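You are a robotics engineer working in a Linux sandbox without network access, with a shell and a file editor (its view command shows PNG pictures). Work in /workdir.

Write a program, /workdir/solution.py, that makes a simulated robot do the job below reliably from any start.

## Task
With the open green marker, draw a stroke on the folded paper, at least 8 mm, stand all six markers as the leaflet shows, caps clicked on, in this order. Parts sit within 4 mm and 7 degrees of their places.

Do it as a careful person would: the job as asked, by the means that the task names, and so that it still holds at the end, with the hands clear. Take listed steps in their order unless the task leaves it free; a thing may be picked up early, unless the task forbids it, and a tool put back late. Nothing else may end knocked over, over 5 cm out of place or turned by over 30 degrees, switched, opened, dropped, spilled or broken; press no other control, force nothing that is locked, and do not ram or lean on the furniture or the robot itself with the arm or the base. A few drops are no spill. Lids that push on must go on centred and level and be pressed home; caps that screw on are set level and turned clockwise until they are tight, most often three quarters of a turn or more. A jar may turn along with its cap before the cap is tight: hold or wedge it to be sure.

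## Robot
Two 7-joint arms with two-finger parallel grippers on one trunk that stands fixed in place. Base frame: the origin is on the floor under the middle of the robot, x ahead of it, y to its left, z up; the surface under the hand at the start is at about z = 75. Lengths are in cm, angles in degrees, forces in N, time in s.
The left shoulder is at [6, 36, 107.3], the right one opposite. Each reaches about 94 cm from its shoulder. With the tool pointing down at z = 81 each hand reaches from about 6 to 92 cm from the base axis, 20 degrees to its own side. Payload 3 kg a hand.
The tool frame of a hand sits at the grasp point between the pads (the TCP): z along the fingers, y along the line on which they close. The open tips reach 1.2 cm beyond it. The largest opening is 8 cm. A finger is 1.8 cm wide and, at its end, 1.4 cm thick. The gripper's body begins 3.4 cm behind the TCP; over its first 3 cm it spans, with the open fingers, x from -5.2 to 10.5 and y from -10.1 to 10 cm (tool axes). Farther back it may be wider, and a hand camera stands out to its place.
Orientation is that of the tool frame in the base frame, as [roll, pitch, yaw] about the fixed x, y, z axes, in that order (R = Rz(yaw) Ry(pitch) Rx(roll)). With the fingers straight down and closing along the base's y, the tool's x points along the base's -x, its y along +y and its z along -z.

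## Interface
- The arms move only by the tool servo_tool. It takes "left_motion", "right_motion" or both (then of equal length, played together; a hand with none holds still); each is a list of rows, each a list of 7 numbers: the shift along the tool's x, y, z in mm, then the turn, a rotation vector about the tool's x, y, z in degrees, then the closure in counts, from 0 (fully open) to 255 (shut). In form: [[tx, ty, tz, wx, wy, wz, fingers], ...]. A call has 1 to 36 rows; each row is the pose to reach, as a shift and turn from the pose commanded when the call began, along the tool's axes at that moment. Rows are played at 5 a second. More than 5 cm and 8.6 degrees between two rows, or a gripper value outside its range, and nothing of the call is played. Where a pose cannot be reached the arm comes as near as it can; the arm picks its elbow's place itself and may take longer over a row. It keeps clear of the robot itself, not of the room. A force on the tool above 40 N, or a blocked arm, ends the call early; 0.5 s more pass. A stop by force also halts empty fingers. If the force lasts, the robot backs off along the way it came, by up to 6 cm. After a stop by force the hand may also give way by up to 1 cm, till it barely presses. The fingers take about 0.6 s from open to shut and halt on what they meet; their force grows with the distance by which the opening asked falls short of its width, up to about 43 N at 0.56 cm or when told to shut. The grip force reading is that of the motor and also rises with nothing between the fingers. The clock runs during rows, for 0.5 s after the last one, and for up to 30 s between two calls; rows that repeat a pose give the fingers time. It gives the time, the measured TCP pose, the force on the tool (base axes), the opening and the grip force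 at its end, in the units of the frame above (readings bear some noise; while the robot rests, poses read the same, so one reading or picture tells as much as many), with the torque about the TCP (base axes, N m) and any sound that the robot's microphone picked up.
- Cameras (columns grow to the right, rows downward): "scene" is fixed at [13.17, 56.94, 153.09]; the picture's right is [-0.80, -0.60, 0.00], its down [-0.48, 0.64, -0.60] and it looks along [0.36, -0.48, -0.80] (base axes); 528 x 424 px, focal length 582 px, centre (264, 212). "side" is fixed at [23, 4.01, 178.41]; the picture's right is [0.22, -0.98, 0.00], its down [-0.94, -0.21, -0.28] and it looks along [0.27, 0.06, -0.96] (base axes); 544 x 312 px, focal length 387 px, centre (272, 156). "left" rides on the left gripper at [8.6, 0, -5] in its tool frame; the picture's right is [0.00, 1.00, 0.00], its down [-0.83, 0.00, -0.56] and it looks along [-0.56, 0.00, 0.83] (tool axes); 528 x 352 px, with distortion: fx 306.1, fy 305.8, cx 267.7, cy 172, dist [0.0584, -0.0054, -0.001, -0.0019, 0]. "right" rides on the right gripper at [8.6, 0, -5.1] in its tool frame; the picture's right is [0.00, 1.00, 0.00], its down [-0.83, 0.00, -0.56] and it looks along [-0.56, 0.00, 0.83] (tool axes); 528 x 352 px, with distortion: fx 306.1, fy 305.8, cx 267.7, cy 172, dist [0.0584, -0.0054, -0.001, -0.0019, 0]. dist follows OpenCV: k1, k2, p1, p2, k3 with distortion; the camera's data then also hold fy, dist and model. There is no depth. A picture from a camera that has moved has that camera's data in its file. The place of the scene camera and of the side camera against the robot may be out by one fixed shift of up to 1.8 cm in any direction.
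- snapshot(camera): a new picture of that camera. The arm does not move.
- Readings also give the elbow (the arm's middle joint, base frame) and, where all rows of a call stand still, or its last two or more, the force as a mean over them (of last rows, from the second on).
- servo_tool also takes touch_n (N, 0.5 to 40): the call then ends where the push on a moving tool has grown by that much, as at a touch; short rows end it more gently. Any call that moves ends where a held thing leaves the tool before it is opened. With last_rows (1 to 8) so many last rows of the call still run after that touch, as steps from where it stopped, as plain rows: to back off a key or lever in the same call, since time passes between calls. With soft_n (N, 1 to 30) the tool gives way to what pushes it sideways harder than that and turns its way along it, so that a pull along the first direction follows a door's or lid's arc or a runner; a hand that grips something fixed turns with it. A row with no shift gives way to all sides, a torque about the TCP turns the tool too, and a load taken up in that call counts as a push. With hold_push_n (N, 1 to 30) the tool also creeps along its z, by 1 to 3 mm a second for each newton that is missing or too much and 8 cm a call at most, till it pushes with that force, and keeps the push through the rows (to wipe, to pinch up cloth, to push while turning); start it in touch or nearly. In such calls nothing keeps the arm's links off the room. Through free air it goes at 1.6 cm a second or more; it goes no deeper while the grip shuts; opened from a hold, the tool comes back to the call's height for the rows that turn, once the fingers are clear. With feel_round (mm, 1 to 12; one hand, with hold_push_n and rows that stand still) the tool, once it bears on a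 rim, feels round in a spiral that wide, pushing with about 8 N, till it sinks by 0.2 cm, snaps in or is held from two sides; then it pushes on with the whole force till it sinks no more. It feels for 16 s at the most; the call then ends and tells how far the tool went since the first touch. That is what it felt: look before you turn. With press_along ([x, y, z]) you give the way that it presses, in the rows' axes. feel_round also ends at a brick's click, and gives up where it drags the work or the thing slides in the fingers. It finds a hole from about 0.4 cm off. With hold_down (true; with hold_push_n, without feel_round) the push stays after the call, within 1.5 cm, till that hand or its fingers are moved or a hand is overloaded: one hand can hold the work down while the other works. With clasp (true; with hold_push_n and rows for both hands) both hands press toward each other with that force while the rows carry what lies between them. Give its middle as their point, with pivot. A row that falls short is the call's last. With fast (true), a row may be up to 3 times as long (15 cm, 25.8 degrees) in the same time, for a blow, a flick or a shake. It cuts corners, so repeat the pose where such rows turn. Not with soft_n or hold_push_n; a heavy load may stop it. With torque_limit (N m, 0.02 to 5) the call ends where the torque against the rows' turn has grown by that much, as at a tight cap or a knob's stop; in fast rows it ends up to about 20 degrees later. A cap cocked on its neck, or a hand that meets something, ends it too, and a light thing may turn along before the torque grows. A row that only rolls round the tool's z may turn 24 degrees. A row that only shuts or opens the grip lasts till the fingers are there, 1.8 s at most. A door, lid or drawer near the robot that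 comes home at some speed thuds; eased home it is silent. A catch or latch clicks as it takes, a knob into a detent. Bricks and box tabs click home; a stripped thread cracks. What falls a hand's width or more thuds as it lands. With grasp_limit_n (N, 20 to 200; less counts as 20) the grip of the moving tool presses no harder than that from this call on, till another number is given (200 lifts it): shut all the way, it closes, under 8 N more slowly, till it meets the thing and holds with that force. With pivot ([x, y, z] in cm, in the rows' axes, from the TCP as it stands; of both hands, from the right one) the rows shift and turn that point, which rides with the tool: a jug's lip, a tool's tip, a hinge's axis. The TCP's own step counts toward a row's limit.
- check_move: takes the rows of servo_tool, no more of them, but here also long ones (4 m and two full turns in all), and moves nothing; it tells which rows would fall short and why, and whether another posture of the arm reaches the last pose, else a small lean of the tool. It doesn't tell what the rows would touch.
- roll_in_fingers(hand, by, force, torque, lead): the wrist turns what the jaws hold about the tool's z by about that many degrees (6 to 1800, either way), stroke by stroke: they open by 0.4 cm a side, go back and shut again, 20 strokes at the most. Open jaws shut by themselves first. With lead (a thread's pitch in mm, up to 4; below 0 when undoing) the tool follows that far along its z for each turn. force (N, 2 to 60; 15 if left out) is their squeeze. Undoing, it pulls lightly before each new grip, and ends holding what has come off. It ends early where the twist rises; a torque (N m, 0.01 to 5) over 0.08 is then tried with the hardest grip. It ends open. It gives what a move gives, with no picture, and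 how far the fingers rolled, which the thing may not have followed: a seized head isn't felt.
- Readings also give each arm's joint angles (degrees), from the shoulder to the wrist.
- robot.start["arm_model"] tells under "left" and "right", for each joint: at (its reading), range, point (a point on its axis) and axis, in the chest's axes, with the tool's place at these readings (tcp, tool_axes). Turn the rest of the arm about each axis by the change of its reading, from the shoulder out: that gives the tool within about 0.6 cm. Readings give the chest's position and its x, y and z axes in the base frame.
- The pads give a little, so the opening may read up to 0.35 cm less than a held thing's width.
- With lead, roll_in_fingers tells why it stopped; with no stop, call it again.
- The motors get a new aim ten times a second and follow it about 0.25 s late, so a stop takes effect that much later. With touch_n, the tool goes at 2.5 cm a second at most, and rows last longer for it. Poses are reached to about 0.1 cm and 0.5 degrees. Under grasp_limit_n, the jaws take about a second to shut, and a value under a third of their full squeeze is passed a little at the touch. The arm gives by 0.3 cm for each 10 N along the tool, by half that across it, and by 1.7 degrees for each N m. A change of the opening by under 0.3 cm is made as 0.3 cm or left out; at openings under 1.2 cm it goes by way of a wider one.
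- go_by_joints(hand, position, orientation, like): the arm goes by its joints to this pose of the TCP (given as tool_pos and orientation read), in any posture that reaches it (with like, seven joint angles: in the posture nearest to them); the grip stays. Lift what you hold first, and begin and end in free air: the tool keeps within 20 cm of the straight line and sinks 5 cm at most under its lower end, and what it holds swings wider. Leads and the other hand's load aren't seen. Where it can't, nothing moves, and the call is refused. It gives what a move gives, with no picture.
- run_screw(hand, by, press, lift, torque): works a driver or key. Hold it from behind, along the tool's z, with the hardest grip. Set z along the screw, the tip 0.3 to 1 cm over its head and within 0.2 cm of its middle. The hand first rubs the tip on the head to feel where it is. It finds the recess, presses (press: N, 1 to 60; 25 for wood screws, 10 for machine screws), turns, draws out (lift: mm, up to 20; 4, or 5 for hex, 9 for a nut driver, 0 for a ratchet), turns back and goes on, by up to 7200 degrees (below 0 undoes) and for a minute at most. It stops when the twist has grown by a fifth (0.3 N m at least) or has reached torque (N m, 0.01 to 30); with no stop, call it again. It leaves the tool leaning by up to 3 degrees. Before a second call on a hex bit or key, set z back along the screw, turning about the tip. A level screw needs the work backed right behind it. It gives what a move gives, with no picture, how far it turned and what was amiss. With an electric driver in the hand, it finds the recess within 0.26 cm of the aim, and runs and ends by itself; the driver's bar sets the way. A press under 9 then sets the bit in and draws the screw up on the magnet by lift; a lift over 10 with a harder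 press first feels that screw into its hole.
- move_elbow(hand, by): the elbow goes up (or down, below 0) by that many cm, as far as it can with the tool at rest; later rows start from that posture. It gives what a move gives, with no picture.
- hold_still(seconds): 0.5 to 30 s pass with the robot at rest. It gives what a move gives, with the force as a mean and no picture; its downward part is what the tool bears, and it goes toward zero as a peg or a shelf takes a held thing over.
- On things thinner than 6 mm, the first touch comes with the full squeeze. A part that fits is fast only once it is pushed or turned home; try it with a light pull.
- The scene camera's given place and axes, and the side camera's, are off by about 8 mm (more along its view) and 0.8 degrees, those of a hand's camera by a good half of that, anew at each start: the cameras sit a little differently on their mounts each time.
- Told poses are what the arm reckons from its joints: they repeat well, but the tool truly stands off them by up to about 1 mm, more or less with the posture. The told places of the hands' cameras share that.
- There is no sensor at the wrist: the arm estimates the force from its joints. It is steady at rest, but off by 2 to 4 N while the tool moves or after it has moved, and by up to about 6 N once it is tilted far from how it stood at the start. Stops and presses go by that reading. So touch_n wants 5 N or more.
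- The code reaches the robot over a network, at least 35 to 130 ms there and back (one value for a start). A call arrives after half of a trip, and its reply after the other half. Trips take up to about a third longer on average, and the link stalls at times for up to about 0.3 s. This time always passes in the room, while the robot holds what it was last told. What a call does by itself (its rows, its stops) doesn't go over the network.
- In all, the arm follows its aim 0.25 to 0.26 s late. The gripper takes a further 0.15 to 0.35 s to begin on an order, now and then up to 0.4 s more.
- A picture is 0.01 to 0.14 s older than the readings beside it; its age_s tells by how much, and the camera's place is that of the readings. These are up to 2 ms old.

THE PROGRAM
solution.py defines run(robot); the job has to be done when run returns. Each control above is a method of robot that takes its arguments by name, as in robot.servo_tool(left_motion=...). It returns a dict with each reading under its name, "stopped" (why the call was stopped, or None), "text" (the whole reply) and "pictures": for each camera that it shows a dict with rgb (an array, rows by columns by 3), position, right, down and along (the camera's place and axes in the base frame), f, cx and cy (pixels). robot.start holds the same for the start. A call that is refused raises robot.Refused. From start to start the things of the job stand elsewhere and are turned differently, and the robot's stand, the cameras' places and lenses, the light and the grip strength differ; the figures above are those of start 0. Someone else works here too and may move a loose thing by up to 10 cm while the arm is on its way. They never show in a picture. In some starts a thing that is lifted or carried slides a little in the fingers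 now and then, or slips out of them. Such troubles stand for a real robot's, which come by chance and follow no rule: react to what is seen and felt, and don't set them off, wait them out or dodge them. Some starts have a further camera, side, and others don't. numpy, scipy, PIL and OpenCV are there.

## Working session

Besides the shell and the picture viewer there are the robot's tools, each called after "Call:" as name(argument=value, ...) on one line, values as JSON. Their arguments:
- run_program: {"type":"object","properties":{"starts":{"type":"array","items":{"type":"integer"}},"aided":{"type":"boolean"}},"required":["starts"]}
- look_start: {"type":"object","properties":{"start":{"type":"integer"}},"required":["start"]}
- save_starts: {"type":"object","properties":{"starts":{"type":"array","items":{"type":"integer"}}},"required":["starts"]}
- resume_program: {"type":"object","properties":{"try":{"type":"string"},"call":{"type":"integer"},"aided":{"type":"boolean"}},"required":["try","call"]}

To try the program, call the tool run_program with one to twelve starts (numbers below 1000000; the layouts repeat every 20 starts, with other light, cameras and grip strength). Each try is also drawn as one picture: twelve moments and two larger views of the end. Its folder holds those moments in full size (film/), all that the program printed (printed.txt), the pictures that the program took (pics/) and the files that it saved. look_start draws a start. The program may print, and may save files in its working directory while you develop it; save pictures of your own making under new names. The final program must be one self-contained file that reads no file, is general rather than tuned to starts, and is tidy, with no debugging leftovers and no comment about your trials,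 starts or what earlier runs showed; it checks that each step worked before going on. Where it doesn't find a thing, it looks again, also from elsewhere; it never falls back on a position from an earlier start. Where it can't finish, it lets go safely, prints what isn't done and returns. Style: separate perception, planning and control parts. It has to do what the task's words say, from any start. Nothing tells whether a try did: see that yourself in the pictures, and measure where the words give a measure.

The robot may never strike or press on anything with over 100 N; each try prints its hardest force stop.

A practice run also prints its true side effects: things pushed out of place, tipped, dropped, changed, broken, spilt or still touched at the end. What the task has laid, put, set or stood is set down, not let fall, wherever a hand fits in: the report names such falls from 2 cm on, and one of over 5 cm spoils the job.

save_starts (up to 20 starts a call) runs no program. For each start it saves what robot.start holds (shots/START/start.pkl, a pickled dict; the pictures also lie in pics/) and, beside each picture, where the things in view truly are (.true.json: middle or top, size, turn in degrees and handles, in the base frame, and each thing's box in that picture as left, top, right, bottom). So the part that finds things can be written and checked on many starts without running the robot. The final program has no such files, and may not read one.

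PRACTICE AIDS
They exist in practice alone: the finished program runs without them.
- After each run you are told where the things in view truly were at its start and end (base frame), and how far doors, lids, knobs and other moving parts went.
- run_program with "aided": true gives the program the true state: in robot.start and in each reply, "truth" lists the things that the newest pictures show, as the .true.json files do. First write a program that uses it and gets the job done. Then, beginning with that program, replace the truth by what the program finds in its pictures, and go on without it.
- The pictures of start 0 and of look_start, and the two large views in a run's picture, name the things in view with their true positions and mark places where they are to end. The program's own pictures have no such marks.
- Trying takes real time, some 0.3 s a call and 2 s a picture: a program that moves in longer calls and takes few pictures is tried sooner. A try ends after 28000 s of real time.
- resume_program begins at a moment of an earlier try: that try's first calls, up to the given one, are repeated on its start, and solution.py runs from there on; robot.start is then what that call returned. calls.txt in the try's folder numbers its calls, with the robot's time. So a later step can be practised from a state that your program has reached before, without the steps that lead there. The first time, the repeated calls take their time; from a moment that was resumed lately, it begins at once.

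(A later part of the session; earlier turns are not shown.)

```bash
cd /workdir && cat src/24_flat.py src/30_plan.py src/32_grasp.py
```

```text
# ---- The paper, the stroke and the leaflet ----

def top_view(picture, frame, xs, ys):
    """A grid of places in a frame's x-y plane, and the picture's colours there."""
    spots = apply(frame, np.stack(np.meshgrid(xs, ys, [0.0], indexing="ij"), -1)[:, :, 0])
    return spots, sample(cv2.GaussianBlur(picture.rgb, (0, 0), 0.8), picture.project(spots))


def paleness(picture, rgb):
    """About 0 for white and grey in any light, less for the greenish board and the yellowish table."""
    return (chroma_of(rgb) - picture.camera.cast).mean(-1)


def spot_paper(picture, floor, solids):
    pitch = 0.2
    ticks = np.arange(-26, 26, pitch)
    spots, rgb = top_view(picture, pose_of(picture.on_level(picture.middle, floor)[0]), ticks, ticks)
    pale, seen = paleness(picture, cv2.GaussianBlur(rgb, (0, 0), 1.5)), picture.shows(spots, solids)
    board = np.median(pale[seen])
    for margin in (0.045, 0.03, 0.06, 0.075):
        mask = cv2.medianBlur((seen & (pale > board + margin)).astype(np.uint8), 5)
        mask = cv2.morphologyEx(mask, cv2.MORPH_OPEN, cv2.getStructuringElement(cv2.MORPH_ELLIPSE, (19, 19)))
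        for contour in cv2.findContours(mask, cv2.RETR_EXTERNAL, cv2.CHAIN_APPROX_NONE)[0]:
            rim = spots[contour[:, 0, 1], contour[:, 0, 0], :2].astype(np.float32)
            middle, sides, yaw = cv2.minAreaRect(rim)
            if np.allclose(sorted(sides)[::-1], PAPER_SIZE, rtol=0.2) and cv2.contourArea(rim) > 0.8 * np.prod(sides):
                inside = cv2.fillPoly(np.zeros_like(mask), [contour], 1) > 0
                pose = pose_of([*middle, floor], turn(UP, yaw if sides[0] > sides[1] else yaw + 90))
                return Paper(pose, float(board + np.median(pale[inside])) / 2)
    return None


def is_paper(picture, paper, spot, solids):
    """Whether what shows round a spot looks like the paper on all sides."""
    ticks = np.linspace(-2.2, 2.2, 30)
    spots, rgb = top_view(picture, pose_of(spot, paper.pose[:3, :3]), ticks, ticks)
    seen = picture.shows(spots, solids)
    thirds = itertools.product(np.split(np.arange(30), 3), repeat=2)
    patches = [rgb[np.ix_(*part)][seen[np.ix_(*part)]] for part in thirds]
    votes = [paleness(picture, patch.mean(0)) > paper.paleness for patch in patches if len(patch) > 25]
    return len(votes) >= 3 and np.mean(votes) > 0.8


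def stroke_length(picture, spot, colour, solids):
    """The length of the longest mark of that colour near a spot on the paper."""
    ticks = np.arange(-3, 3, 0.04)
    spots, rgb = top_view(picture, pose_of(spot), ticks, ticks)
    seen = picture.shows(spots, solids)
    if not seen.any():
        return 0.0
    tint = (chroma_of(rgb) - np.median(chroma_of(rgb[seen]), axis=0))
    inked = seen & (tint @ unit(CHROMA[colour][0]) > np.maximum(0.33, 0.85 * np.linalg.norm(tint, axis=-1)))
    contours = cv2.findContours(inked.astype(np.uint8), cv2.RETR_EXTERNAL, cv2.CHAIN_APPROX_NONE)[0]
    return max((0.04 * np.ptp(cv2.minAreaRect(contour)[1]) for contour in contours), default=0.0)


def leaflet_room(foot, width):
    """The room taken by a leaflet that leans back from a lower edge along the pose's y."""
    return Solid(foot @ pose_of([0, 0, 0], turn([0, 1, 0], LEAFLET_LEAN)) @ pose_of([9.5, 0, 14]),
                 np.array([10, width / 2, 16.5]))


def spot_leaflet(picture, stand):
    """Finds the leaflet by its lower edge, where the yellowish table ends behind the stand."""
    pitch, best, found = 0.5, 0.3, None
    xs, ys = np.arange(6, 36, pitch), np.arange(-42, 42, pitch)
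    for yaw in np.arange(-30, 31, 1.0):
        frame = stand.pose @ pose_of([0, 0, -2 * STAND_HALF[2] - BOARD_THICKNESS], turn(UP, yaw))
        spots, rgb = top_view(picture, frame, xs, ys)
        blue, seen = chroma_of(rgb)[..., 1], picture.shows(spots)
        edge = np.where(seen[2:] & seen[:-2], 1.3 * ramp(blue[2:] - blue[:-2], 0.03, 0.13) - 0.3, 0)
        score = uniform_filter1d(edge, int(LEAFLET_WIDTH / pitch), axis=1, mode="constant")
        i, j = np.unravel_index(score.argmax(), score.shape)
        if score[i, j] > best:
            best, found = score[i, j], leaflet_room(frame @ pose_of([xs[i + 1], ys[j], 0]), LEAFLET_WIDTH + 6)
    return found
# ======================================================================================
# Planning
# ======================================================================================

FREE_AIR = 1.5
MOST_STRAIN = 7.5


def box_points(low, high, step):
    """Points on the faces of a box."""
    ticks = [np.linspace(a, b, max(2, int(np.ceil((b - a) / step)) + 1)) for a, b in zip(low, high)]
    grid = np.stack(np.meshgrid(*ticks, indexing="ij"), -1).reshape(-1, 3)
    return grid[(np.isclose(grid, low) | np.isclose(grid, high)).any(1)]


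def balls(points, radius):
    points = np.asarray(points, float)
    return np.column_stack([points, np.full(len(points), radius)])


PALM = np.vstack([
    balls(box_points([-1.8, -10.0, -11.5], [1.8, 10.0, -3.7], 1.7), 0.6),
    balls(box_points([-5.2, -1.8, -9.0], [-2.8, 1.8, -4.9], 1.8), 0.4),
    balls([[9.5, 0, -6.9]], 2.7),
    balls([[4.0, 0, -9.4], [6.2, 0, -8.6]], 1.3),
    balls([[0, 0, -14.5], [0, 0, -20.0], [0, 0, -25.0]], 5.6),
    balls([[0, 6.5, -14.0], [0, -6.5, -13.0]], 3.8)])
FINGER = np.vstack([
    balls(box_points([-0.9, 0.0, -0.9], [0.9, 1.4, FINGER_REACH], 1.0), 0.0),
    balls([[x, y, z] for x in (-0.8, 0.8) for y, z in ((1.7, -1.9), (2.3, -2.9))], 0.3)])


def hand_balls(opening, held=None):
    """The hand, and what it holds, as balls in the tool frame."""
    finger = FINGER + [0, opening / 2, 0, 0]
    found = [PALM, finger, finger * [1, -1, 1, 1]]
    if held is not None:
        found.append(balls(held.at(np.linspace(0.6, held.length - 0.7, int(held.length))), RADIUS))
    return np.vstack(found)


class Kinematics:
    """Forward and inverse kinematics of one arm, for many postures at once."""
    LEVER = 25.0

    def __init__(self, model, chest):
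        self.rest = np.array(model["at"], float)
        self.low, self.high = np.array(model["range"], float).T
        self.points = apply(chest, model["point"])
        self.axes = unit(np.array(model["axis"]) @ chest[:3, :3].T)
        rotation = Rotation.from_matrix(np.array(model["tool_axes"]).T).as_matrix()
        self.tool = chest @ pose_of(model["tcp"], rotation)
        self.cross = np.array([np.cross(np.eye(3), a) for a in self.axes])

    def forward(self, q):
        """Tool poses, and a point on and the direction of each joint's axis."""
        by = np.radians(np.atleast_2d(q) - self.rest)[..., None, None]
        turns = np.eye(3) + np.sin(by) * self.cross + (1 - np.cos(by)) * (self.cross @ self.cross)
        links = np.tile(np.eye(4), turns.shape[:2] + (1, 1))
        links[..., :3, :3] = turns
        links[..., :3, 3] = self.points - np.einsum("njab,jb->nja", turns, self.points)
        for j in range(1, 7):
            links[:, j] = links[:, j - 1] @ links[:, j]
        points = np.einsum("njab,jb->nja", links[..., :3, :3], self.points) + links[..., :3, 3]
        return links[:, 6] @ self.tool, points, np.einsum("njab,jb->nja", links[..., :3, :3], self.axes)

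    def jacobian(self, q):
        tools, points, axes = self.forward(q)
        columns = np.concatenate([np.cross(axes, tools[:, None, :3, 3] - points), self.LEVER * axes], -1)
        return tools, columns.transpose(0, 2, 1)

    def solve(self, poses, q, rounds=15, relax=0, rows=6):
        """Damped least squares from q. In the first `relax` rounds the joints leave their limits."""
        q = np.array(np.atleast_2d(q), float)
        for k in range(rounds):
            tools, jac = self.jacobian(q)
            twist = Rotation.from_matrix(poses[..., :3, :3] @ tools[:, :3, :3].transpose(0, 2, 1))
            error = np.hstack([poses[..., :3, 3] - tools[:, :3, 3], self.LEVER * twist.as_rotvec()])
            error, jac = error[:, :rows], jac[:, :rows]
            miss = np.linalg.norm(error, axis=1)
            if k >= relax and miss.max() < 0.02:
                break
            drift = -0.5 * ((2 * q - self.low - self.high) / (self.high - self.low)) ** 5 * (k < relax)
            wanted = error * (12 / np.maximum(miss, 12))[:, None] - np.einsum("nij,nj->ni", jac, drift)
            gram = jac @ jac.transpose(0, 2, 1) + np.eye(rows) * (0.2 + np.minimum(miss, 10))[:, None, None]
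            step = np.einsum("nij,ni->nj", jac, np.linalg.solve(gram, wanted[..., None])[..., 0]) + drift
            q = np.clip(q + np.degrees(step), self.low + 4, self.high - 4)
        return q, miss < 0.06

    def strain(self, q):
        """How awkward postures are: near a joint's limit, near a singularity, or with a low elbow."""
        q = np.atleast_2d(q)
        room = np.minimum(q - self.low, self.high - q)
        weakest = np.linalg.svd(self.jacobian(q)[1], compute_uv=False)[:, -1]
        elbow = self.forward(q)[1][:, 3, 2] - self.points[0, 2]
        return (4 * (np.maximum(0, 1 - room / 25) ** 2).sum(1) + 6 * np.maximum(0, 1 - weakest / 7) ** 2
                + 2 * np.maximum(0, 1 - elbow / 14) ** 2 + (q[:, 2] / 100) ** 2 + (q[:, 0] / 140) ** 2)


class Planner:
    """Finds clear postures and ways for the arms. `state` tells where they are and what they hold."""

    def __init__(self, start, world, state):
        chest = pose_of(start["chest position"], Rotation.from_matrix(np.array(start["chest axes"]).T).as_matrix())
        self.arms = {hand: Kinematics(start["arm_model"][hand], chest) for hand in HANDS}
        self.world = world
        self.state = state
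        self.random = np.random.default_rng(0)

    def shape(self, hand):
        return hand_balls(self.state.opening(hand), self.state.held[hand])

    def arm_solids(self, hand):
        tools, points, _ = self.arms[hand].forward(self.state.joints(hand))
        tool, points = tools[0], points[0]
        found = [rod(points[0] - 30 * UP, points[0], 11), rod(points[0], points[3], 11), rod(points[3], points[4], 11),
                 rod(apply(tool, [0, 0, -26]), apply(tool, [0, 0, -14]), 7),
                 Solid(tool @ pose_of([0, 0, -8]), np.array([2, 10, 4]), 1.5),
                 Solid(tool @ pose_of([3, 0, -7]), np.array([8, 1.5, 2]), 1.5),
                 Solid(tool @ pose_of([0, 0, -1]), np.array([1, 2 + self.state.opening(hand) / 2, 2]), 1.5)]
        if self.state.held[hand] is not None:
            held = self.state.held[hand].moved(tool)
            found.append(rod(held.foot, held.top, 2))
        return found

    def gap(self, centres, radii, solids, floor):
        """The least room round each set of balls."""
        least = (centres[..., 2] - radii - floor).min(-1)
        middle = centres.mean((0, 1))
        spread = (np.linalg.norm(centres - middle, axis=-1) + radii).max()
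        for solid in solids:
            if solid.distance(middle) < spread + 4:
                least = np.minimum(least, (solid.distance(centres) - radii).min(-1))
        return least

    def hand_gap(self, poses, shape, without=(), floor=None, more=()):
        poses = np.reshape(poses, (-1, 4, 4))
        centres = shape[:, :3] @ poses[:, :3, :3].transpose(0, 2, 1) + poses[:, None, :3, 3]
        return self.gap(centres, shape[:, 3], self.world.solids(without) + list(more),
                        self.world.floor if floor is None else floor)

    def arm_gap(self, hand, q, more=()):
        tools, points, axes = self.arms[hand].forward(q)
        elbow, wrist = points[:, 3], points[:, 4]
        back = axes[:, 4] * np.sign(np.einsum("ni,ni->n", axes[:, 4], elbow - wrist))[:, None]
        centres = np.stack([elbow, wrist + 28 * back, wrist + 19 * back, wrist]
                           + [wrist + k * back + s * axes[:, 5] for k in (0, 9) for s in (-7.5, 7.5)], 1)
        radii = np.array([12, 8, 9, 7, 6.5, 6.5, 6, 6])
        room = self.gap(centres, radii, self.world.solids() + list(more), self.world.floor)
        trunk = rod(self.arms[hand].points[0] - 30 * UP, self.arms[hand].points[0], 11)
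        rim = np.array([[11, 0, -7, 1], [0, 10, -7, 1], [0, -10, -7, 1], [-5, 0, -7, 1], [0, 0, -29, 1]])
        own = trunk.distance(np.einsum("nij,kj->nki", tools[:, :3], rim)).min(1) - 2
        return np.minimum(room, np.minimum(own, trunk.distance(wrist) - 8))

    def room(self, hand, q, shape):
        other = self.arm_solids(OTHER[hand])
        return np.minimum(self.arm_gap(hand, q, other),
                          self.hand_gap(self.arms[hand].forward(q)[0], shape, more=other))

    def posture(self, hand, poses, near=None, more=()):
        """The best posture at the first pose from which the arm can go on through the others.

        Returns its cost and its joint angles, or None.
        """
        arm = self.arms[hand]
        near = self.state.joints(hand) if near is None else near
        spread = self.random.uniform(-1, 1, (28, 7)) * [55, 30, 45, 20, 140, 50, 150]
        seeds = np.vstack([near, near + spread[:5] * 0.3, [15, 25, 0, 125, 0, 60, -45] + spread[5:]])
        first, good = arm.solve(poses[0], seeds, rounds=45, relax=28)
        first = q = first[good]
        cost = np.zeros(len(q))
        for pose in poses:
            if not len(q):
                return None
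            before = q
            q, good = arm.solve(pose, q)
            good &= (self.arm_gap(hand, q, more) > 0.5) & (np.abs(q - before).max(1) < 60)
            cost = np.maximum(cost, arm.strain(q))
            first, q, cost = first[good], q[good], cost[good]
        if not len(q):
            return None
        cost = cost + np.linalg.norm((first - near) * [1, 1, 1, 1, 0.8, 0.8, 0.4], axis=1) / 200
        return float(cost.min()), first[np.argmin(cost)]

    def route(self, hand, goal):
        """Postures that lead to the goal by straight, clear joint moves; a load stays low."""
        arm, shape = self.arms[hand], self.shape(hand)
        ends = np.array([self.state.joints(hand), goal])
        a, b = arm.forward(ends)[0][:, :3, 3]
        need = min(FREE_AIR, self.room(hand, ends, shape).min()) - 0.4
        stray = 12.0 if self.state.held[hand] is None else 4.0
        count = int(np.clip(np.abs(ends[1] - ends[0]).max() / 5 + norm(b - a) / 2.5, 6, 60))
        t = np.linspace(0, 1, count)[:, None]
        hump = np.minimum(1, 5 * np.minimum(t, 1 - t))
        for back, rise in ((0, 0), (0, 4), (7, 3), (0, 9), (8, 9), (0, 15), (10, 15), (-8, 12), (5, 24)):
            line = np.tile(np.eye(4), (count, 1, 1))
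            line[:, :3, 3] = a + t * (b - a) + hump * [-back, 0, rise]
            path = arm.solve(line, ends[0] + t * (ends[1] - ends[0]), rows=3)[0]
            path[[0, -1]] = ends
            if self.room(hand, path, shape).min() >= need and np.abs(np.diff(path, axis=0)).max() < 35:
                return self.shorten(hand, path, shape, need, stray)
        return None

    def shorten(self, hand, path, shape, need, stray):
        arm = self.arms[hand]
        line = arm.forward(path)[0][:, :3, 3]
        stops, i = [], 0
        while i < len(path) - 1:
            j = len(path) - 1
            while j > i + 1:
                cut = np.linspace(path[i], path[j], j - i + 1)
                at = arm.forward(cut)[0][:, :3, 3]
                if (np.linalg.norm(at - line[i:j + 1], axis=1).max() < stray
                        and at[:, 2].min() > min(at[0, 2], at[-1, 2]) - 3
                        and self.room(hand, cut, shape).min() >= need):
                    break
                j = i + max(1, int((j - i) * 0.7))
            stops.append(path[j])
            i = j
        return stops

    def headroom(self, pose, shape):
        """How far the hand has to rise from a pose to be in free air, or None if that way is blocked."""
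        rises = np.arange(0.0, 22.0, 1.5)
        gaps = self.hand_gap([shifted(pose, r * UP) for r in rises], shape)
        free = np.flatnonzero(gaps >= FREE_AIR + 0.5)
        if not len(free) or gaps[:free[0] + 1].min() < min(0.3, gaps[0] - 0.1):
            return None
        return rises[free[0]]

    def approach(self, hand, poses, shape, more=()):
        """The way down to the first pose: its cost, the posture in free air, and how far it then sinks."""
        rise = self.headroom(poses[0], shape)
        found = rise is not None and self.posture(hand, [shifted(poses[0], rise * UP), *poses], more=more)
        return (*found, rise) if found and found[0] < MOST_STRAIN else None


# ---- Grasps, and the ways to put a part where it belongs ----

RELEASE_OPENING = 2.9
HOVER = 0.9


@dataclass(frozen=True, eq=False)
class Grasp:
    """The tool's pose, the part in the tool frame, and the opening with which the fingers come."""
    pose: np.ndarray
    held: Part
    opening: float
    cost: float


@dataclass(frozen=True, eq=False)
class Delivery:
    """Tool poses from which a part's place is looked at, over it, and with the part in it."""
    before: np.ndarray
    over: np.ndarray
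    seated: np.ndarray
    cost: float


def gripped_width(held):
    return held.length if abs(held.axis[1]) > 0.7 else 2 * RADIUS


def between_pads(held):
    """Shutting the fingers brings a part to their middle and squares it to the pads."""
    keep = [0, 1, 0] if abs(held.axis[1]) > 0.7 else [1, 0, 1]
    return replace(held, centre=held.centre * [1, 0, 1], axis=unit(held.axis * keep))


def is_deliverable(held):
    """A part can be put in place if its top points to the camera's side or to the palm."""
    return held.axis @ unit([1, 0, -1]) > 0.4


def tool_placing(held, goal, rotation):
    """The tool pose, turned as little as can be from a rotation, that puts a held part at a goal."""
    rotation = swing(rotation @ held.axis, goal.axis) @ rotation
    return pose_of(goal.centre - rotation @ held.centre, rotation)


def grips(part):
    """Points to grip and tool rotations, each with a cost."""
    if abs(part.axis[2]) > 0.7:
        return [(part.centre + UP * (part.length / 2 - 1.1), tool_rotation(yaw, tilt), abs(tilt) / 30)
                for tilt in (0, 40, -40) for yaw in range(0, 360, 30)]
    yaw = heading(part.axis)
    slope = swing(level(yaw), part.axis)
    places = (1.8, 2.5, 1.1) if part.kind == "cap" else (7.5, 6.6, 8.4)
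    found = [(part.at(place), slope @ tool_rotation(yaw + about, tilt), 0.7 * rank + abs(tilt - 5) / 15)
             for rank, place in enumerate(places) for about in (180, 0) for tilt in (5, 0, 13, 22, -12)]
    if part.kind == "cap":
        found += [(part.centre, tool_rotation(yaw + about, tilt), 1 + abs(tilt) / 20)
                  for about in (90, -90) for tilt in (0, 15, -15, -30)]
    return found


def seat_of(part, world):
    """The part where it belongs, and how deep it goes in there."""
    if part.kind != "cap":
        foot = world.stand.hole(part.colour) - HOLE_DEPTH * UP
        return replace(part, centre=foot + UP * part.length / 2, axis=UP), HOLE_DEPTH
    marker = world.parts[part.colour + " marker"]
    return replace(part, centre=marker.at(CAP_SEAT + part.length / 2), axis=marker.axis), marker.length - CAP_SEAT


class Handling:
    """Chooses how parts are gripped, brought to their places and laid down."""

    def __init__(self, planner):
        self.planner = planner
        self.world = planner.world

    def grasps(self, part):
        """The grasps that touch nothing else, the cheapest first."""
        floor = self.world.floor - BOARD_THICKNESS * (part.lowest < self.world.floor - BOARD_THICKNESS / 2)
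        found = []
        for point, rotation, cost in grips(part):
            tips = FINGER_REACH * abs(rotation[2, 2]) + 0.9 * abs(rotation[2, 0])
            pose = pose_of(point + UP * max(0, floor + 0.25 + tips - point[2]), rotation)
            held = part.moved(inverse(pose))
            for play in (1.7, 1.1, 0.7):
                opening = gripped_width(held) + play
                gap = self.planner.hand_gap(pose, hand_balls(opening), [part.name], floor - 0.3)[0]
                if gap > 0.15:
                    found.append(Grasp(pose, held, opening, cost + (1.7 - play) + max(0, 0.5 - gap)))
                    break
        return sorted(found, key=lambda grasp: grasp.cost)

    def reachable(self, hand, grasps):
        """Those of the grasps that an arm can come down to, the cheapest first."""
        found = []
        for grasp in grasps:
            way = self.planner.approach(hand, [grasp.pose], hand_balls(grasp.opening))
            if way:
                found.append(replace(grasp, cost=grasp.cost + 0.3 * way[0]))
                if len(found) >= 8:
                    break
        return sorted(found, key=lambda grasp: grasp.cost)

    def delivery(self, hand, held):
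        goal, depth = seat_of(held, self.world)
        empty, loaded = hand_balls(RELEASE_OPENING), hand_balls(2 * RADIUS, held)
        best = None
        for back in (9, 5) if held.kind == "cap" else (14, 10, 6):
            for yaw in range(0, 360, 30) if held.axis[2] < -0.8 else (0, 6, -6, 12, -12, 20, -20, 30, -30, 42, -42):
                seated = tool_placing(held, goal, tool_rotation(self.world.stand.yaw + 180 + yaw))
                over = shifted(seated, (depth + HOVER) * goal.axis)
                before, away = over @ pose_of([0, 0, -back]), seated @ pose_of([0, 0, -5])
                gap = self.planner.hand_gap([over, seated, away], empty, [held.colour + " marker"]).min()
                way = gap > 0.25 and self.planner.approach(hand, [before, over, seated, away], loaded)
                if way:
                    cost = way[0] + abs(yaw) / 40 * (held.axis[2] >= -0.8) + 3 * max(0, 0.8 - gap)
                    if best is None or cost < best.cost:
                        best = Delivery(before, over, seated, cost)
            if best and best.cost < 5:
                break
        return best

    def direct(self, part):
        """A hand and a grasp with which a part can go straight to its place, or None."""
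        grasps = [grasp for grasp in self.grasps(part) if is_deliverable(grasp.held)]
        for hand in (nearer_hand(part.centre), nearer_hand(-part.centre)):
            options = []
            for grasp in self.reachable(hand, grasps)[:5]:
                delivery = self.delivery(hand, grasp.held)
                if delivery:
                    options.append((grasp.cost + 0.4 * delivery.cost, grasp))
                    if delivery.cost < 4:
                        break
            if options:
                return hand, min(options, key=lambda option: option[0])[1]
        return None

    def free_spots(self, near, without=()):
        """Places on the board with room round them, the nearest first."""
        world = self.world
        spots = apply(world.board, [[x, y, 0] for x in np.arange(-11, 11.1, 2) for y in np.arange(-32, 32.1, 2)])
        room = np.min([solid.distance(spots + UP) for solid in world.solids(without)], axis=0)
        if world.paper is not None:
            room = np.minimum(room, Solid(world.paper.pose, np.array([*PAPER_SIZE, 0]) / 2).distance(spots) + 2)
        cost = np.linalg.norm(spots - near, axis=1) + 5 * np.maximum(0, 6.5 - room)
        chosen = []
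        for spot in spots[np.argsort(cost)][room[np.argsort(cost)] > 3]:
            if all(norm(spot - other) > 3.5 for other in chosen):
                chosen.append(spot)
        return chosen

    def lay_downs(self, hand, held, near):
        """Tool poses that set a held part on the board, each with the part as it then rests."""
        shape = hand_balls(gripped_width(held) + 1.3)
        for spot in self.free_spots(near, [held.name])[:12]:
            for yaw in (0, 45, -45, 90, -90, 135, -135, 180):
                if abs(held.axis[2]) > 0.9:
                    rest = replace(held, centre=spot + UP * held.length / 2, axis=-np.sign(held.axis[2]) * UP)
                else:
                    rest = replace(held, centre=spot + UP * RADIUS, axis=level(yaw))
                pose = tool_placing(held, rest, tool_rotation(yaw - heading(tool_rotation(0) @ held.axis)))
                drop = max(0.1, self.world.floor + 0.25 - (apply(pose, shape[:, :3])[:, 2] - shape[:, 3]).min())
                pose = shifted(pose, drop * UP)
                clear = min(solid.distance(rest.spine).min() for solid in self.world.solids([held.name])) > 2.5
                if (drop < 1.3 and clear and self.planner.hand_gap(pose, shape, [held.name], 0)[0] > 0.6
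                        and self.planner.approach(hand, [pose], shape)):
                    yield pose, rest

    def better_place(self, hand, held, near):
        """Where to set a held part down so that it can then go straight to its place, or None."""
        tries = itertools.islice(self.lay_downs(hand, held, near), 12)
        return next(((pose, rest) for pose, rest in tries if self.direct(rest)), None)

    def indirect(self, part):
        """A hand and a grasp with which a part can be moved to a better place, or None."""
        grasps = [grasp for grasp in self.grasps(part) if grasp.held.axis[2] < 0.9]
        for hand in (nearer_hand(part.centre), nearer_hand(-part.centre)):
            for grasp in self.reachable(hand, grasps)[:4]:
                if self.better_place(hand, grasp.held, part.centre):
                    return hand, grasp
        return None
```

```bash
cd /workdir && cat dev/hook.py dev/lib.py dev/ed.py dev/build.sh; ls runs; ls runs/008_start1
```

```text
import pickle,traceback,time,sys
np.set_printoptions(precision=2,suppress=True,linewidth=200)
_S=dict(t=0,n=0,truth={},pics=[],f=None,job=None)
def _fmt(a):
    if isinstance(a,Part):return '<%s %s %s>'%(a.name,a.centre,a.axis.round(3).tolist())
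    if isinstance(a,(float,np.floating)):return '%.2f'%a
    if isinstance(a,(tuple,list)):return '('+' '.join(map(_fmt,a))+')'
    if isinstance(a,Grasp):return 'G(%s open %.1f cost %.1f)'%(_fmt(a.held),a.opening,a.cost)
    return str(a)
def LOG(*a):
    _S['f'].write('%4d %6.1f p%d '%(_S['n'],_S['t'],len(_S['pics'])-1)+' '.join(map(_fmt,a))+'\n');_S['f'].flush()
def _true(name):
    for n,t in _S['truth'].items():
        if n.endswith(name):return t
class _R:
    def __init__(s,r):s._r=r;s.start=r.start;s.Refused=r.Refused
    def __getattr__(s,k):
        def call(**kw):
            _S['n']+=1
            try:r=getattr(s._r,k)(**kw)
            except s.Refused as e:LOG('REFUSED',k,e);raise
            _S['t']=r.get('t',_S['t'])
            for t in r.get('truth',[]):t['n']=_S['n'];_S['truth'][t['name']]=t
            extra=[l for l in r['text'].split('\n') if l.strip() and not l.startswith(('left_','right_','t:','chest','left joints allow','right joints allow'))]
            if k!='snapshot' and (r.get('stopped') or extra):LOG('  ..',k,r.get('stopped'),'|'.join(extra)[:260])
            return r
        return call
def _wrap(cls,name,after=None,before=None):
    f=getattr(cls,name)
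    def g(self,*a,**k):
        if before:before(self,*a)
        try:r=f(self,*a,**k)
        except Setback as e:
            if not hasattr(e,'seen'):e.seen=1;LOG('SETBACK',name,e)
            raise
        if after:after(self,r,*a)
        return r
    setattr(cls,name,g)
def _snap(self,P,hand):
    _S['pics'].append(dict(n=_S['n'],cam=hand,pic=dict(rgb=P.rgb.astype('uint8'),position=P.told[:3,3],right=P.told[:3,0],down=P.told[:3,1],along=P.told[:3,2],f=P.focal[0],fy=P.focal[1],cx=P.middle[0],cy=P.middle[1],dist=P.lens),
      opening=P.opening,tool=self.arms.pose(hand),truth={k:v for k,v in _S['truth'].items()},name='/'.join(x.name for x in traceback.extract_stack()[:-2] if x.name not in('g','run','<module>','main','<listcomp>','<genexpr>'))[-60:],
      held=self.arms.held[hand] and dict(vars(self.arms.held[hand])),parts={n:dict(vars(p)) for n,p in self.world.parts.items()},stand=self.world.stand and self.world.stand.pose,floor=self.world.floor))
def _cmp(p):
    t=_true(p.name)
    if not t:return ''
    return 'err %s tilt %.1f/%s yaw %.0f/%s%s'%(p.centre-t['centre'],angle_between(p.axis,UP),t['tilt'],heading(p.axis),t['yaw']+90,'' if _S['n']-t['n']<2 else ' (old)')
_wrap(Observer,'snap',_snap)
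_wrap(Observer,'inspect',lambda s,r,g:LOG('inspect',g,'->',r,r and _cmp(r)))
_wrap(Observer,'calibrate',lambda s,r,h:LOG('calibrate',h,r,s.world.stand.pose[:3,3],s.world.stand.yaw,s.cameras[h].fix[:3,3],s.cameras[h].cast))
def _hold(s,r,h,*a):
    p=s.arms.held[h];LOG('hold',p.name,p.centre,'lean %.1f side %.1f'%(np.degrees(np.arctan2(-p.axis[2],p.axis[0])),np.degrees(p.axis[1])),'foot',p.foot,'w',s.arms.opening(h),_cmp(p.moved(r.tool)))
_wrap(Observer,'check_hold',_hold)
for _n in('find','find_paper','find_stand'):_wrap(Observer,_n,None,lambda s,*a,_n=_n:LOG('>',_n,*a))
for _n in [k for k in vars(Job) if callable(getattr(Job,k)) and k in('take','lay_down','draw','stand_marker','put_cap','press_home','recover','bring','insert','check_caps')]:_wrap(Job,_n,None,lambda s,*a,_n=_n:LOG('>',_n,*a))
_wrap(Job,'__init__',lambda s,r,*a:_S.update(job=s))
def _fn(name,show):
    f=globals()[name]
    def g(*a,**k):
        r=f(*a,**k);LOG('   ',name,show(r));return r
    globals()[name]=g
for _n in('fit_held','fit_loose','fit_standing'):_fn(_n,lambda r:r[1])
for _n in('hollowness','is_paper','stroke_length'):_fn(_n,lambda r:r)
_run=run
def run(robot):
    _S['f']=open('debug.txt','w');t0=time.time()
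    for t in robot.start.get('truth',[]):t['n']=0;_S['truth'][t['name']]=t
    try:_run(_R(robot))
    except Exception:LOG(traceback.format_exc());print(traceback.format_exc()[-250:])
    LOG('end real',time.time()-t0)
    pickle.dump(dict(pics=_S['pics'],cams={h:dict(vars(c)) for h,c in _S['job'].observer.cameras.items()}),open('log2.pkl','wb'))
import glob,pickle,sys,time
from PIL import Image
for _f in sorted(glob.glob('/workdir/src/*.py')): exec(compile(open(_f).read(),_f,'exec'))
np.set_printoptions(precision=2,suppress=True,linewidth=200)
def load(f):
    L=pickle.load(open(f,'rb'));cams={}
    for h in HANDS:
        M=np.mean([inverse(d['tool'])@told_pose(d['pic']) for d in L if d['cam']==h],0)
        cams[h]=Camera(pose_of(M[:3,3],Rotation.from_matrix(M[:3,:3]).as_matrix()))
    for d in L:d['P']=Picture(d['pic'],cams[d['cam']],d['opening'])
    return L,cams
def cal(L,cams,v=0):
    S={}
    for h in HANDS:
        st=spot_stand([d for d in L if d['cam']==h][0]['P'],80.1)
        ds=[d for d in L if d['cam']==h and d['name'][:3] in('cal','ove')]
        s=[(d['P'],sight_dots(d['P'],st,slack=1.8)) for d in ds]
        cams[h].fix,st,e=calibrate(st,[x for x in s if len(x[1])>=3]);cams[h].cast=colour_cast([d['P'] for d in ds],st)
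        n=[len(x[1]) for x in s]
        s=[(d['P'],sight_dots(d['P'],st)) for d in ds]
        cams[h].fix,st,e=calibrate(st,[x for x in s if len(x[1])>=3]);S[h]=st
        if v:print(h,st.order==COLOURS,''.join(map(str,n)),''.join(str(len(x[1])) for x in s),'err %.3f'%e,st.pose[:3,3]-L[0]['truth']['marker stand']['centre']-[0,0,2.1],round(st.yaw,2),cams[h].fix[:3,3],Rotation.from_matrix(cams[h].fix[:3,:3]).as_rotvec(degrees=True),cams[h].cast)
    return S
def tparts(T):
    o={}
    for n,t in T.items():
        w=n.split()
        if w[0] in('open','capped','loose'):
            p=Part({'loose':'cap'}.get(w[0],w[0]),w[1],np.array(t['centre']),level(t['yaw']+90) if t['tilt']>45 else UP);o[p.name]=p
    return o
def overlay(P,part,solids=(),size=300,gain=None,pad=14):
    pts,pix,nrm=outline(P,part,solids)
    if not len(pix):return np.zeros((size,size,3),'uint8')
    c=(pix.min(0)+pix.max(0))/2;h=np.ptp(pix,axis=0).max()/2+pad;k=size/2/h
    im=cv2.warpAffine(P.rgb,np.array([[k,0,size/2-k*c[0]],[0,k,size/2-k*c[1]]]),(size,size),flags=cv2.INTER_CUBIC)
    im=np.ascontiguousarray((255*(im.clip(0)/np.percentile(im,99)).clip(0,1)**.7).astype('uint8'))
    for p in pix:cv2.circle(im,tuple(((p-c)*k+size/2).round().astype(int).tolist()),1 if size>350 else 0,(255,255,0),-1)
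    return im
def sheet(ims,out='/tmp/a.png',cols=6):
    ims=list(ims)+[ims[0]*0]*(-len(ims)%cols)
    Image.fromarray(np.vstack([np.hstack(ims[i:i+cols]) for i in range(0,len(ims),cols)])).save(out)
def label(im,t):
    cv2.putText(im,t,(3,12),0,.4,(0,255,255),1);return im
def load2(r):
    D=pickle.load(open(f'/workdir/runs/{r}/log2.pkl','rb'));cams={h:Camera(**c) for h,c in D['cams'].items()}
    for d in D['pics']:
        d['P']=Picture(d['pic'],cams[d['cam']],d['opening']);d['held']=d['held'] and Part(**d['held']);d['parts']={n:Part(**p) for n,p in d['parts'].items()}
        d['W']=World(floor=d['floor'],stand=None if d['stand'] is None else Stand(d['stand'],COLOURS),parts=d['parts'])
    return D['pics']
def show(P,part=None,k=1,solids=(),barrel=True,reach=.1):
    im=cv2.resize(P.rgb,None,fx=k,fy=k,interpolation=cv2.INTER_CUBIC);im=np.ascontiguousarray((255*(im.clip(0)/np.percentile(im,99)).clip(0,1)**.7).astype('uint8'))
    if part is not None:
        pts,pix,nrm=outline(P,part,solids);t=edge_equations(P,part,solids,reach)
        for p,n,r in zip(pix,nrm,t):
            cv2.circle(im,tuple(((p+.5)*k-.5).round().astype(int).tolist()),1 if k>1.5 else 0,(255,255,0),-1)
            if r[7] and k>1.5:cv2.circle(im,tuple(((p+r[6]*n+.5)*k-.5).round().astype(int).tolist()),1,(255,0,255),-1)
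    return im
def sub(f,a,b):
    s=open('/workdir/src/'+f).read();assert s.count(a)>=1,(f,a);open('/workdir/src/'+f,'w').write(s.replace(a,b))
def between(f,a,b,new):
    s=open('/workdir/src/'+f).read();i=s.index(a);j=s.index(b,i) if b else len(s);open('/workdir/src/'+f,'w').write(s[:i]+new+s[j:])
#!/bin/bash
cd /workdir
python3 - "$@" <<'P'
import glob,sys
parts=[open(f).read().strip('\n') for f in sorted(glob.glob('src/*.py'))+sys.argv[1:]]
open('solution.py','w').write('\n\n\n'.join(parts)+'\n')
P
python3 -c "import ast;ast.parse(open('/workdir/solution.py').read())" && wc -l solution.py
002_start0
003_start0
004_start11
005_start14
005_start16
005_start18
005_start5
005_start9
006_start0
007_start0
007_start1
008_start0
008_start1
calls.txt
debug.txt
film
film.png
log2.pkl
pics
printed.txt
solution.py
```

```bash
cd /workdir && cut -c1-260 runs/008_start1/debug.txt | head -150
```

```text
   0    0.0 p-1 > find_stand left
   7    8.4 p1 > find_stand right
  35   46.8 p10 calibrate right True [58.   -9.03 80.12] 0.38 [ 0.01 -0.03  0.29] [0.01 0.02]
  35   46.8 p10 > find_stand left
  63   85.8 p19 calibrate left True [58.07 -8.98 80.14] 0.22 [-0.2  -0.16 -0.17] [ 0.05 -0.02]
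  63   85.8 p19 > draw
  63   85.8 p19 > find_paper
  66   91.4 p20 > find green marker
  75  100.0 p23     fit_loose 0.97
  75  100.0 p23 inspect <green marker [42.35 11.93 77.23] [1.0, 0.003, 0.012]> -> <green marker [42.45 12.03 77.47] [1.0, 0.004, 0.002]> err [ 0.05  0.03 -0.03] tilt 89.9/90 yaw 0/0.0
  75  100.0 p23 > take <green marker [42.45 12.03 77.47] [1.0, 0.004, 0.002]> left G(<green marker [-0.6   0.    0.05] [0.996, -0.0, -0.087]> open 3.3 cost 0.1)
  79  108.1 p24 pre green marker [-0.11 -0.03  0.02] 0.87
  85  117.4 p24 gripped <green marker [-0.63 -0.   -0.01] [0.996, 0.0, -0.085]> 1.48
  88  120.6 p25     fit_held 0.78
  88  120.6 p25 hold green marker [-0.7   0.03  0.  ] lean 5.9 side -0.3 foot [-7.56  0.06  0.71] w 1.48 err [-0.04  0.   -0.04] tilt 88.9/90 yaw 1/0.0
  93  126.8 p26     fit_held 0.88
  93  126.8 p26 hold green marker [-0.66  0.01 -0.02] lean 5.6 side 0.0 foot [-7.53  0.01  0.65] w 1.48 err [ 0.03 -0.02  0.01] tilt 122.2/123 yaw -1/-1.0
  93  126.8 p26     is_paper True
  96  132.8 p26 pen [43.13 -8.85 76.42] [ 0.5 -1.3  2.5]
  97  134.3 p26 pen [43.12 -8.85 76.3 ] [1.8 0.  1.6]
  98  135.7 p26 pen [43.12 -8.85 76.19] [ 1.7 -1.2  1.1]
  99  137.2 p26 pen [43.12 -8.85 76.19] [ 1.7 -1.2  1. ]
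 100  138.6 p26 pen [43.11 -8.86 76.09] [ 1.3 -1.9  1. ]
 101  140.0 p26 pen [43.13 -8.86 76.05] [-0.1 -2.   0.6]
 102  141.5 p26 pen [43.13 -8.86 76.05] [-0.1 -2.   0.6]
 103  142.9 p26 pen [43.13 -8.87 76.05] [ 0.1 -1.   4.2]
 104  146.1 p26 pen [40.94 -8.79 75.92] [ 1.4 -2.1  0.4]
 108  151.7 p27     fit_held 0.89
 108  151.7 p27 hold green marker [-0.66 -0.   -0.02] lean 6.8 side 0.1 foot [-7.52 -0.01  0.8 ] w 1.48 err [0.05 0.04 0.06] tilt 120.6/121 yaw 0/0.0
 108  151.7 p27     stroke_length 1.92
 108  151.7 p27 stroke 1.92
 108  151.7 p27 > stand_marker green
 108  151.7 p27 > bring left
 114  163.8 p28     fit_held 0.92
 114  163.8 p28 side <green marker [-0.74 -0.04 -0.2 ] [0.994, 0.004, -0.106]>
 116  165.3 p29     fit_held 0.95
 116  165.3 p29 hold green marker [-0.65  0.01 -0.12] lean 6.1 side -0.1 foot [-7.52  0.02  0.61] w 1.48 err [-0.    0.06  0.09] tilt 0.8/1 yaw 8/0.0
 116  165.3 p29 stand [ 0.01 -0.01  0.01]
 120  172.3 p30     fit_held 0.92
 120  172.3 p30 hold green marker [-0.69  0.02 -0.12] lean 5.6 side -0.2 foot [-7.56  0.04  0.56] w 1.48 err [-0.04 -0.01  0.08] tilt 0.6/0 yaw 24/0.0
 121  176.7 p30   .. servo_tool stopped in row 15 (left hand): the force on the tool changed by as much as was asked; the commanded pose now lies on the row's line, as far along as the tool got stopped in row 15 (left hand): the force on the tool changed by as
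 121  176.7 p30 in [-0.09 -0.04 -0.3 ] [ 1.6 -2.3  1.7] stopped in row 15 (left hand): the force on the tool changed by as much as was asked; the commanded pose now lies on the row's line, as far along as the tool got
 123  177.9 p31     fit_held 0.91
 123  177.9 p31 hold green marker [-0.69  0.02 -0.12] lean 5.6 side -0.2 foot [-7.55  0.04  0.55] w 1.48 err [-0.01 -0.03  0.06] tilt 0.6/0 yaw 23/0.0
 129  187.3 p32 > stand_marker black
 129  187.3 p32 > find black marker
 140  202.9 p35     fit_loose 0.81
 140  202.9 p35 inspect <black marker [42.42 17.49 77.17] [1.0, 0.005, 0.013]> -> <black marker [42.44 17.52 77.45] [1.0, 0.003, 0.004]> err [ 0.04  0.02 -0.05] tilt 89.8/90 yaw 0/0.0
 140  202.9 p35 > take <black marker [42.44 17.52 77.45] [1.0, 0.003, 0.004]> left G(<black marker [-0.6   0.    0.05] [0.996, 0.0, -0.087]> open 3.3 cost 0.1)
 144  210.9 p36 pre black marker [-0.17 -0.04  0.01] 0.63
 150  220.3 p36 gripped <black marker [-0.54  0.    0.01] [0.997, -0.0, -0.082]> 1.48
 153  223.4 p37     fit_held 0.75
 153  223.4 p37 hold black marker [-0.62  0.02  0.01] lean 5.1 side -0.2 foot [-7.49  0.05  0.62] w 1.48 err [-0.03 -0.03 -0.02] tilt 89.5/90 yaw 0/0.0
 153  223.4 p37 > bring left
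 160  236.3 p38     fit_held 0.86
 160  236.3 p38 side <black marker [-0.84 -0.02 -0.04] [0.995, 0.003, -0.096]>
 162  238.0 p39     fit_held 0.82
 162  238.0 p39 hold black marker [-0.75  0.01  0.  ] lean 5.5 side -0.0 foot [-7.61  0.01  0.66] w 1.48 err [-0.02  0.06  0.  ] tilt 0.5/0 yaw -152/0.0
 162  238.0 p39 stand not seen
 162  238.0 p39 stand [0. 0. 0.]
 166  245.0 p40     fit_held 0.85
 166  245.0 p40 hold black marker [-0.79  0.01 -0.01] lean 5.0 side 0.1 foot [-7.66 -0.    0.6 ] w 1.48 err [ 0.03  0.04 -0.02] tilt 0.5/0 yaw -8/0.0
 167  250.6 p40 in [-0.05 -0.   -1.04] [-0.2 -0.3  2.1] None
 168  252.8 p40 in [-0.02  0.01 -2.73] [-0.6 -3.2  2.7] None
 169  255.3 p40   .. servo_tool stopped in row 10 (left hand): the force on the tool changed by as much as was asked; the commanded pose now lies on the row's line, as far along as the tool got stopped in row 10 (left hand): the force on the tool changed by as
 169  255.3 p40 in [-0.    0.01 -3.07] [ 1.1 -1.   1.4] stopped in row 10 (left hand): the force on the tool changed by as much as was asked; the commanded pose now lies on the row's line, as far along as the tool got
 171  256.5 p41     fit_held 0.86
 171  256.5 p41 hold black marker [-0.78  0.01 -0.01] lean 4.9 side 0.0 foot [-7.65  0.01  0.57] w 1.48 err [-0.04 -0.03 -0.02] tilt 0.6/0 yaw -1/0.0
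 177  265.2 p42 > stand_marker blue
 177  265.2 p42 > find blue marker
 193  288.3 p46     fit_loose 0.83
 193  288.3 p46 inspect <blue marker [ 42.31 -41.12  77.18] [1.0, 0.01, 0.009]> -> <blue marker [ 42.33 -41.04  77.48] [1.0, 0.007, 0.007]> err [-0.07 -0.04 -0.02] tilt 89.6/90 yaw 0/0.0
 193  288.3 p46 > take <blue marker [ 42.33 -41.04  77.48] [1.0, 0.007, 0.007]> right G(<blue marker [-0.6  -0.    0.05] [0.996, -0.0, -0.087]> open 3.3 cost 0.3)
 197  297.8 p47 pre blue marker [0.   0.03 0.04] 0.90
 200  303.4 p47 gripped <blue marker [-0.63 -0.    0.08] [0.996, 0.0, -0.089]> 1.48
 203  306.5 p48     fit_held 0.89
 203  306.5 p48 hold blue marker [-0.54 -0.02  0.07] lean 5.8 side 0.0 foot [-7.41 -0.03  0.77] w 1.48 err [ 0.02 -0.02  0.04] tilt 88.9/90 yaw 1/0.0
 203  306.5 p48 > bring right
 209  319.5 p49     fit_held 0.93
 209  319.5 p49 side <blue marker [-0.56  0.01  0.09] [0.997, -0.004, -0.077]>
 211  321.1 p50     fit_held 0.94
 211  321.1 p50 hold blue marker [-0.6  -0.02  0.01] lean 4.4 side -0.1 foot [-7.48 -0.    0.54] w 1.48 err [-0.07  0.04  0.02] tilt 1.5/1 yaw 5/0.0
 211  321.1 p50 stand [-0.16  0.01  0.09]
 217  330.3 p51     fit_held 0.99
 217  330.3 p51 hold blue marker [-0.61 -0.02  0.  ] lean 4.3 side -0.2 foot [-7.49 -0.    0.52] w 1.48 err [-0.    0.03 -0.03] tilt 0.3/1 yaw -51/0.0
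 218  335.8 p51 in [-0.01  0.01 -0.92] [ 0.7  1.5 -1.8] None
 219  338.0 p51 in [-0.03 -0.04 -2.59] [ 0.6  2.5 -1.3] None
 220  340.6 p51 in [ 0.01 -0.05 -3.17] [1.8 2.1 1.3] None
 222  341.7 p52     fit_held 0.97
 222  341.7 p52 hold blue marker [-0.61 -0.03  0.  ] lean 4.3 side -0.2 foot [-7.49 -0.    0.52] w 1.48 err [-0.09  0.03 -0.02] tilt 0.2/0 yaw -40/0.0
 228  350.6 p53 > put_cap blue
 228  350.6 p53 > find blue cap
 236  363.2 p55     fit_loose 0.90
 243  375.5 p57     hollowness 0.00
 243  375.5 p57     hollowness -1.00
 243  375.5 p57     hollowness -2.00
 243  375.5 p57 inspect <blue cap [56.69 24.16 76.7 ] [0.51, 0.86, -0.004]> -> <blue cap [56.78 24.12 76.77] [-0.498, -0.867, 0.001]> err [0.08 0.02 0.07] tilt 89.9/90 yaw -120/60.0
 243  375.5 p57 > take <blue cap [56.78 24.12 76.77] [-0.498, -0.867, 0.001]> left G(<blue cap [-0.05  0.    0.61] [0.996, -0.0, -0.087]> open 3.3 cost 0.2)
 247  385.0 p58 pre blue cap [-0.01 -0.01  0.03] 0.83
 253  394.5 p58 gripped <blue cap [-0.05  0.    0.71] [0.996, 0.0, -0.087]> 1.54
 256  397.6 p59     fit_held 0.92
 256  397.6 p59 hold blue cap [-0.05  0.01  0.7 ] lean 4.8 side -0.0 foot [-1.75  0.01  0.85] w 1.54 err [0.06 0.05 0.06] tilt 90.1/90 yaw -119/62.0
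 256  397.6 p59 > bring left
 261  408.1 p60     fit_held 0.85
 261  408.1 p60 side <blue cap [-0.19  0.01  0.61] [0.997, 0.0, -0.082]>
 263  409.5 p61     fit_held 0.85
 263  409.5 p61 hold blue cap [-0.01  0.01  0.65] lean 4.7 side 0.0 foot [-1.7   0.01  0.78] w 1.54 err [ 0.02 -0.02  0.08] tilt 0.4/0 yaw -35/258.0
 263  409.5 p61     hollowness 1.00
 263  409.5 p61 hollow 1.00
 263  409.5 p61     fit_standing 1.00
 263  409.5 p61 standing <blue marker [58.52 -2.23 84.11] [0.002, 0.001, 1.0]> [ 0.04  0.   10.77] 1.00
 266  414.1 p62     fit_held 0.71
 266  414.1 p62 hold blue cap [0.06 0.01 0.63] lean 7.1 side -0.1 foot [-1.63  0.01  0.84] w 1.54 err [-0.06  0.02  0.18] tilt 2.3/0 yaw 178/258.0
 268  419.1 p62 on [ 0.07 -0.06  1.58] [-1.3  0.   1.7] None 0
 269  420.5 p62 on [ 0.11 -0.08  1.48] [0.6 0.9 1.5] None 0
 270  421.9 p62 on [ 0.1  -0.06  1.34] [ 1.8 -0.7 -0.2] None 0
 271  423.4 p62 on [ 0.08 -0.07  1.22] [ 1.  -1.   0.6] None 0
 272  424.8 p62 on [ 0.1  -0.08  1.14] [0.5 0.2 2.1] None 0
 273  426.2 p62 on [ 0.09 -0.06  0.99] [-1.3 -1.3  0.5] None 0
 274  427.7 p62 on [ 0.1  -0.05  0.89] [ 1.2 -1.3  0. ] None 0
 275  429.1 p62 on [ 0.1  -0.07  0.74] [0.2 1.4 0.6] None 0
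 276  430.5 p62 on [ 0.06 -0.07  0.65] [0.  1.1 1.5] None 0
 277  432.0 p62 on [ 0.08 -0.06  0.48] [-0.1  0.6  1. ] None 0
 278  433.4 p62 on [ 0.09 -0.07  0.4 ] [ 0.2  1.6 -0.3] None 0
 279  434.8 p62 on [ 0.08 -0.06  0.3 ] [0.1 0.  1.8] None 0
 280  436.3 p62 on [ 0.11 -0.07  0.13] [ 0.5 -2.3  2.4] None 0
 281  437.7 p62 on [ 0.11 -0.07  0.13] [ 0.5 -2.3  3.3] None 0
 282  439.1 p62 on [ 0.13 -0.05  0.11] [ 1.3 -2.5  7.7] None 0
 283  440.6 p62 on [ 0.17 -0.11  0.15] [ 1.3 -0.9 10.5] None 0
 284  442.0 p62 on [ 0.19 -0.09  0.14] [ 1.7 -0.4 13.3] None 0
 285  443.5 p62 on [ 0.21 -0.15  0.13] [-0.1  0.1 15.1] None 0
 286  444.9 p62 on [ 0.2  -0.16  0.12] [-0.6  0.2 17. ] None 0
 287  446.3 p62 on [ 0.23 -0.11  0.13] [-0.8 -0.8 19. ] None 0
 288  447.8 p62 on [ 0.28 -0.23  0.1 ] [-0.7  0.9 21.2] None 0
 289  449.2 p62   .. servo_tool None heard: snap
 289  449.2 p62 on [ 0.26 -0.19  0.  ] [ 0.2 -0.1 21.5] None 0
 291  450.3 p63     fit_held 0.67
 291  450.3 p63 hold blue cap [0.13 0.01 0.63] lean 9.6 side 0.0 foot [-1.54  0.01  0.91] w 1.54 err [ 0.01 -0.03  0.18] tilt 5.5/1 yaw 178/258.0
 297  460.1 p64 > put_cap green
 297  460.1 p64 > find green cap
 309  478.6 p67     fit_loose 0.93
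 317  492.6 p69     hollowness 0.00
 317  492.6 p69     hollowness 2.00
 317  492.6 p69     hollowness 0.18
 317  492.6 p69 inspect <green cap [ 55.25 -32.18  76.86] [-0.064, 0.998, -0.008]> -> <green cap [ 55.19 -32.21  76.76] [0.063, 0.998, -0.004]> err [-0.01 -0.11  0.06] tilt 90.2/90 yaw 86/86.0
 317  492.6 p69 > take <green cap [ 55.19 -32.21  76.76] [0.063, 0.998, -0.004]> right G(<green cap [-0.04  0.    0.62] [0.996, 0.0, -0.087]> open 3.3 cost 0.2)
 321  497.9 p70 pre green cap [0.   0.07 0.02] 0.91
 325  504.9 p70 gripped <green cap [-0.03  0.    0.62] [0.996, 0.0, -0.085]> 1.54
 328  508.0 p71     fit_held 0.78
 328  508.0 p71 hold green cap [ 0.14 -0.02  0.6 ] lean 8.2 side -0.1 foot [-1.54 -0.02  0.84] w 1.54 err [ 0.01  0.05 -0.  ] tilt 86.9/90 yaw 86/86.0
```

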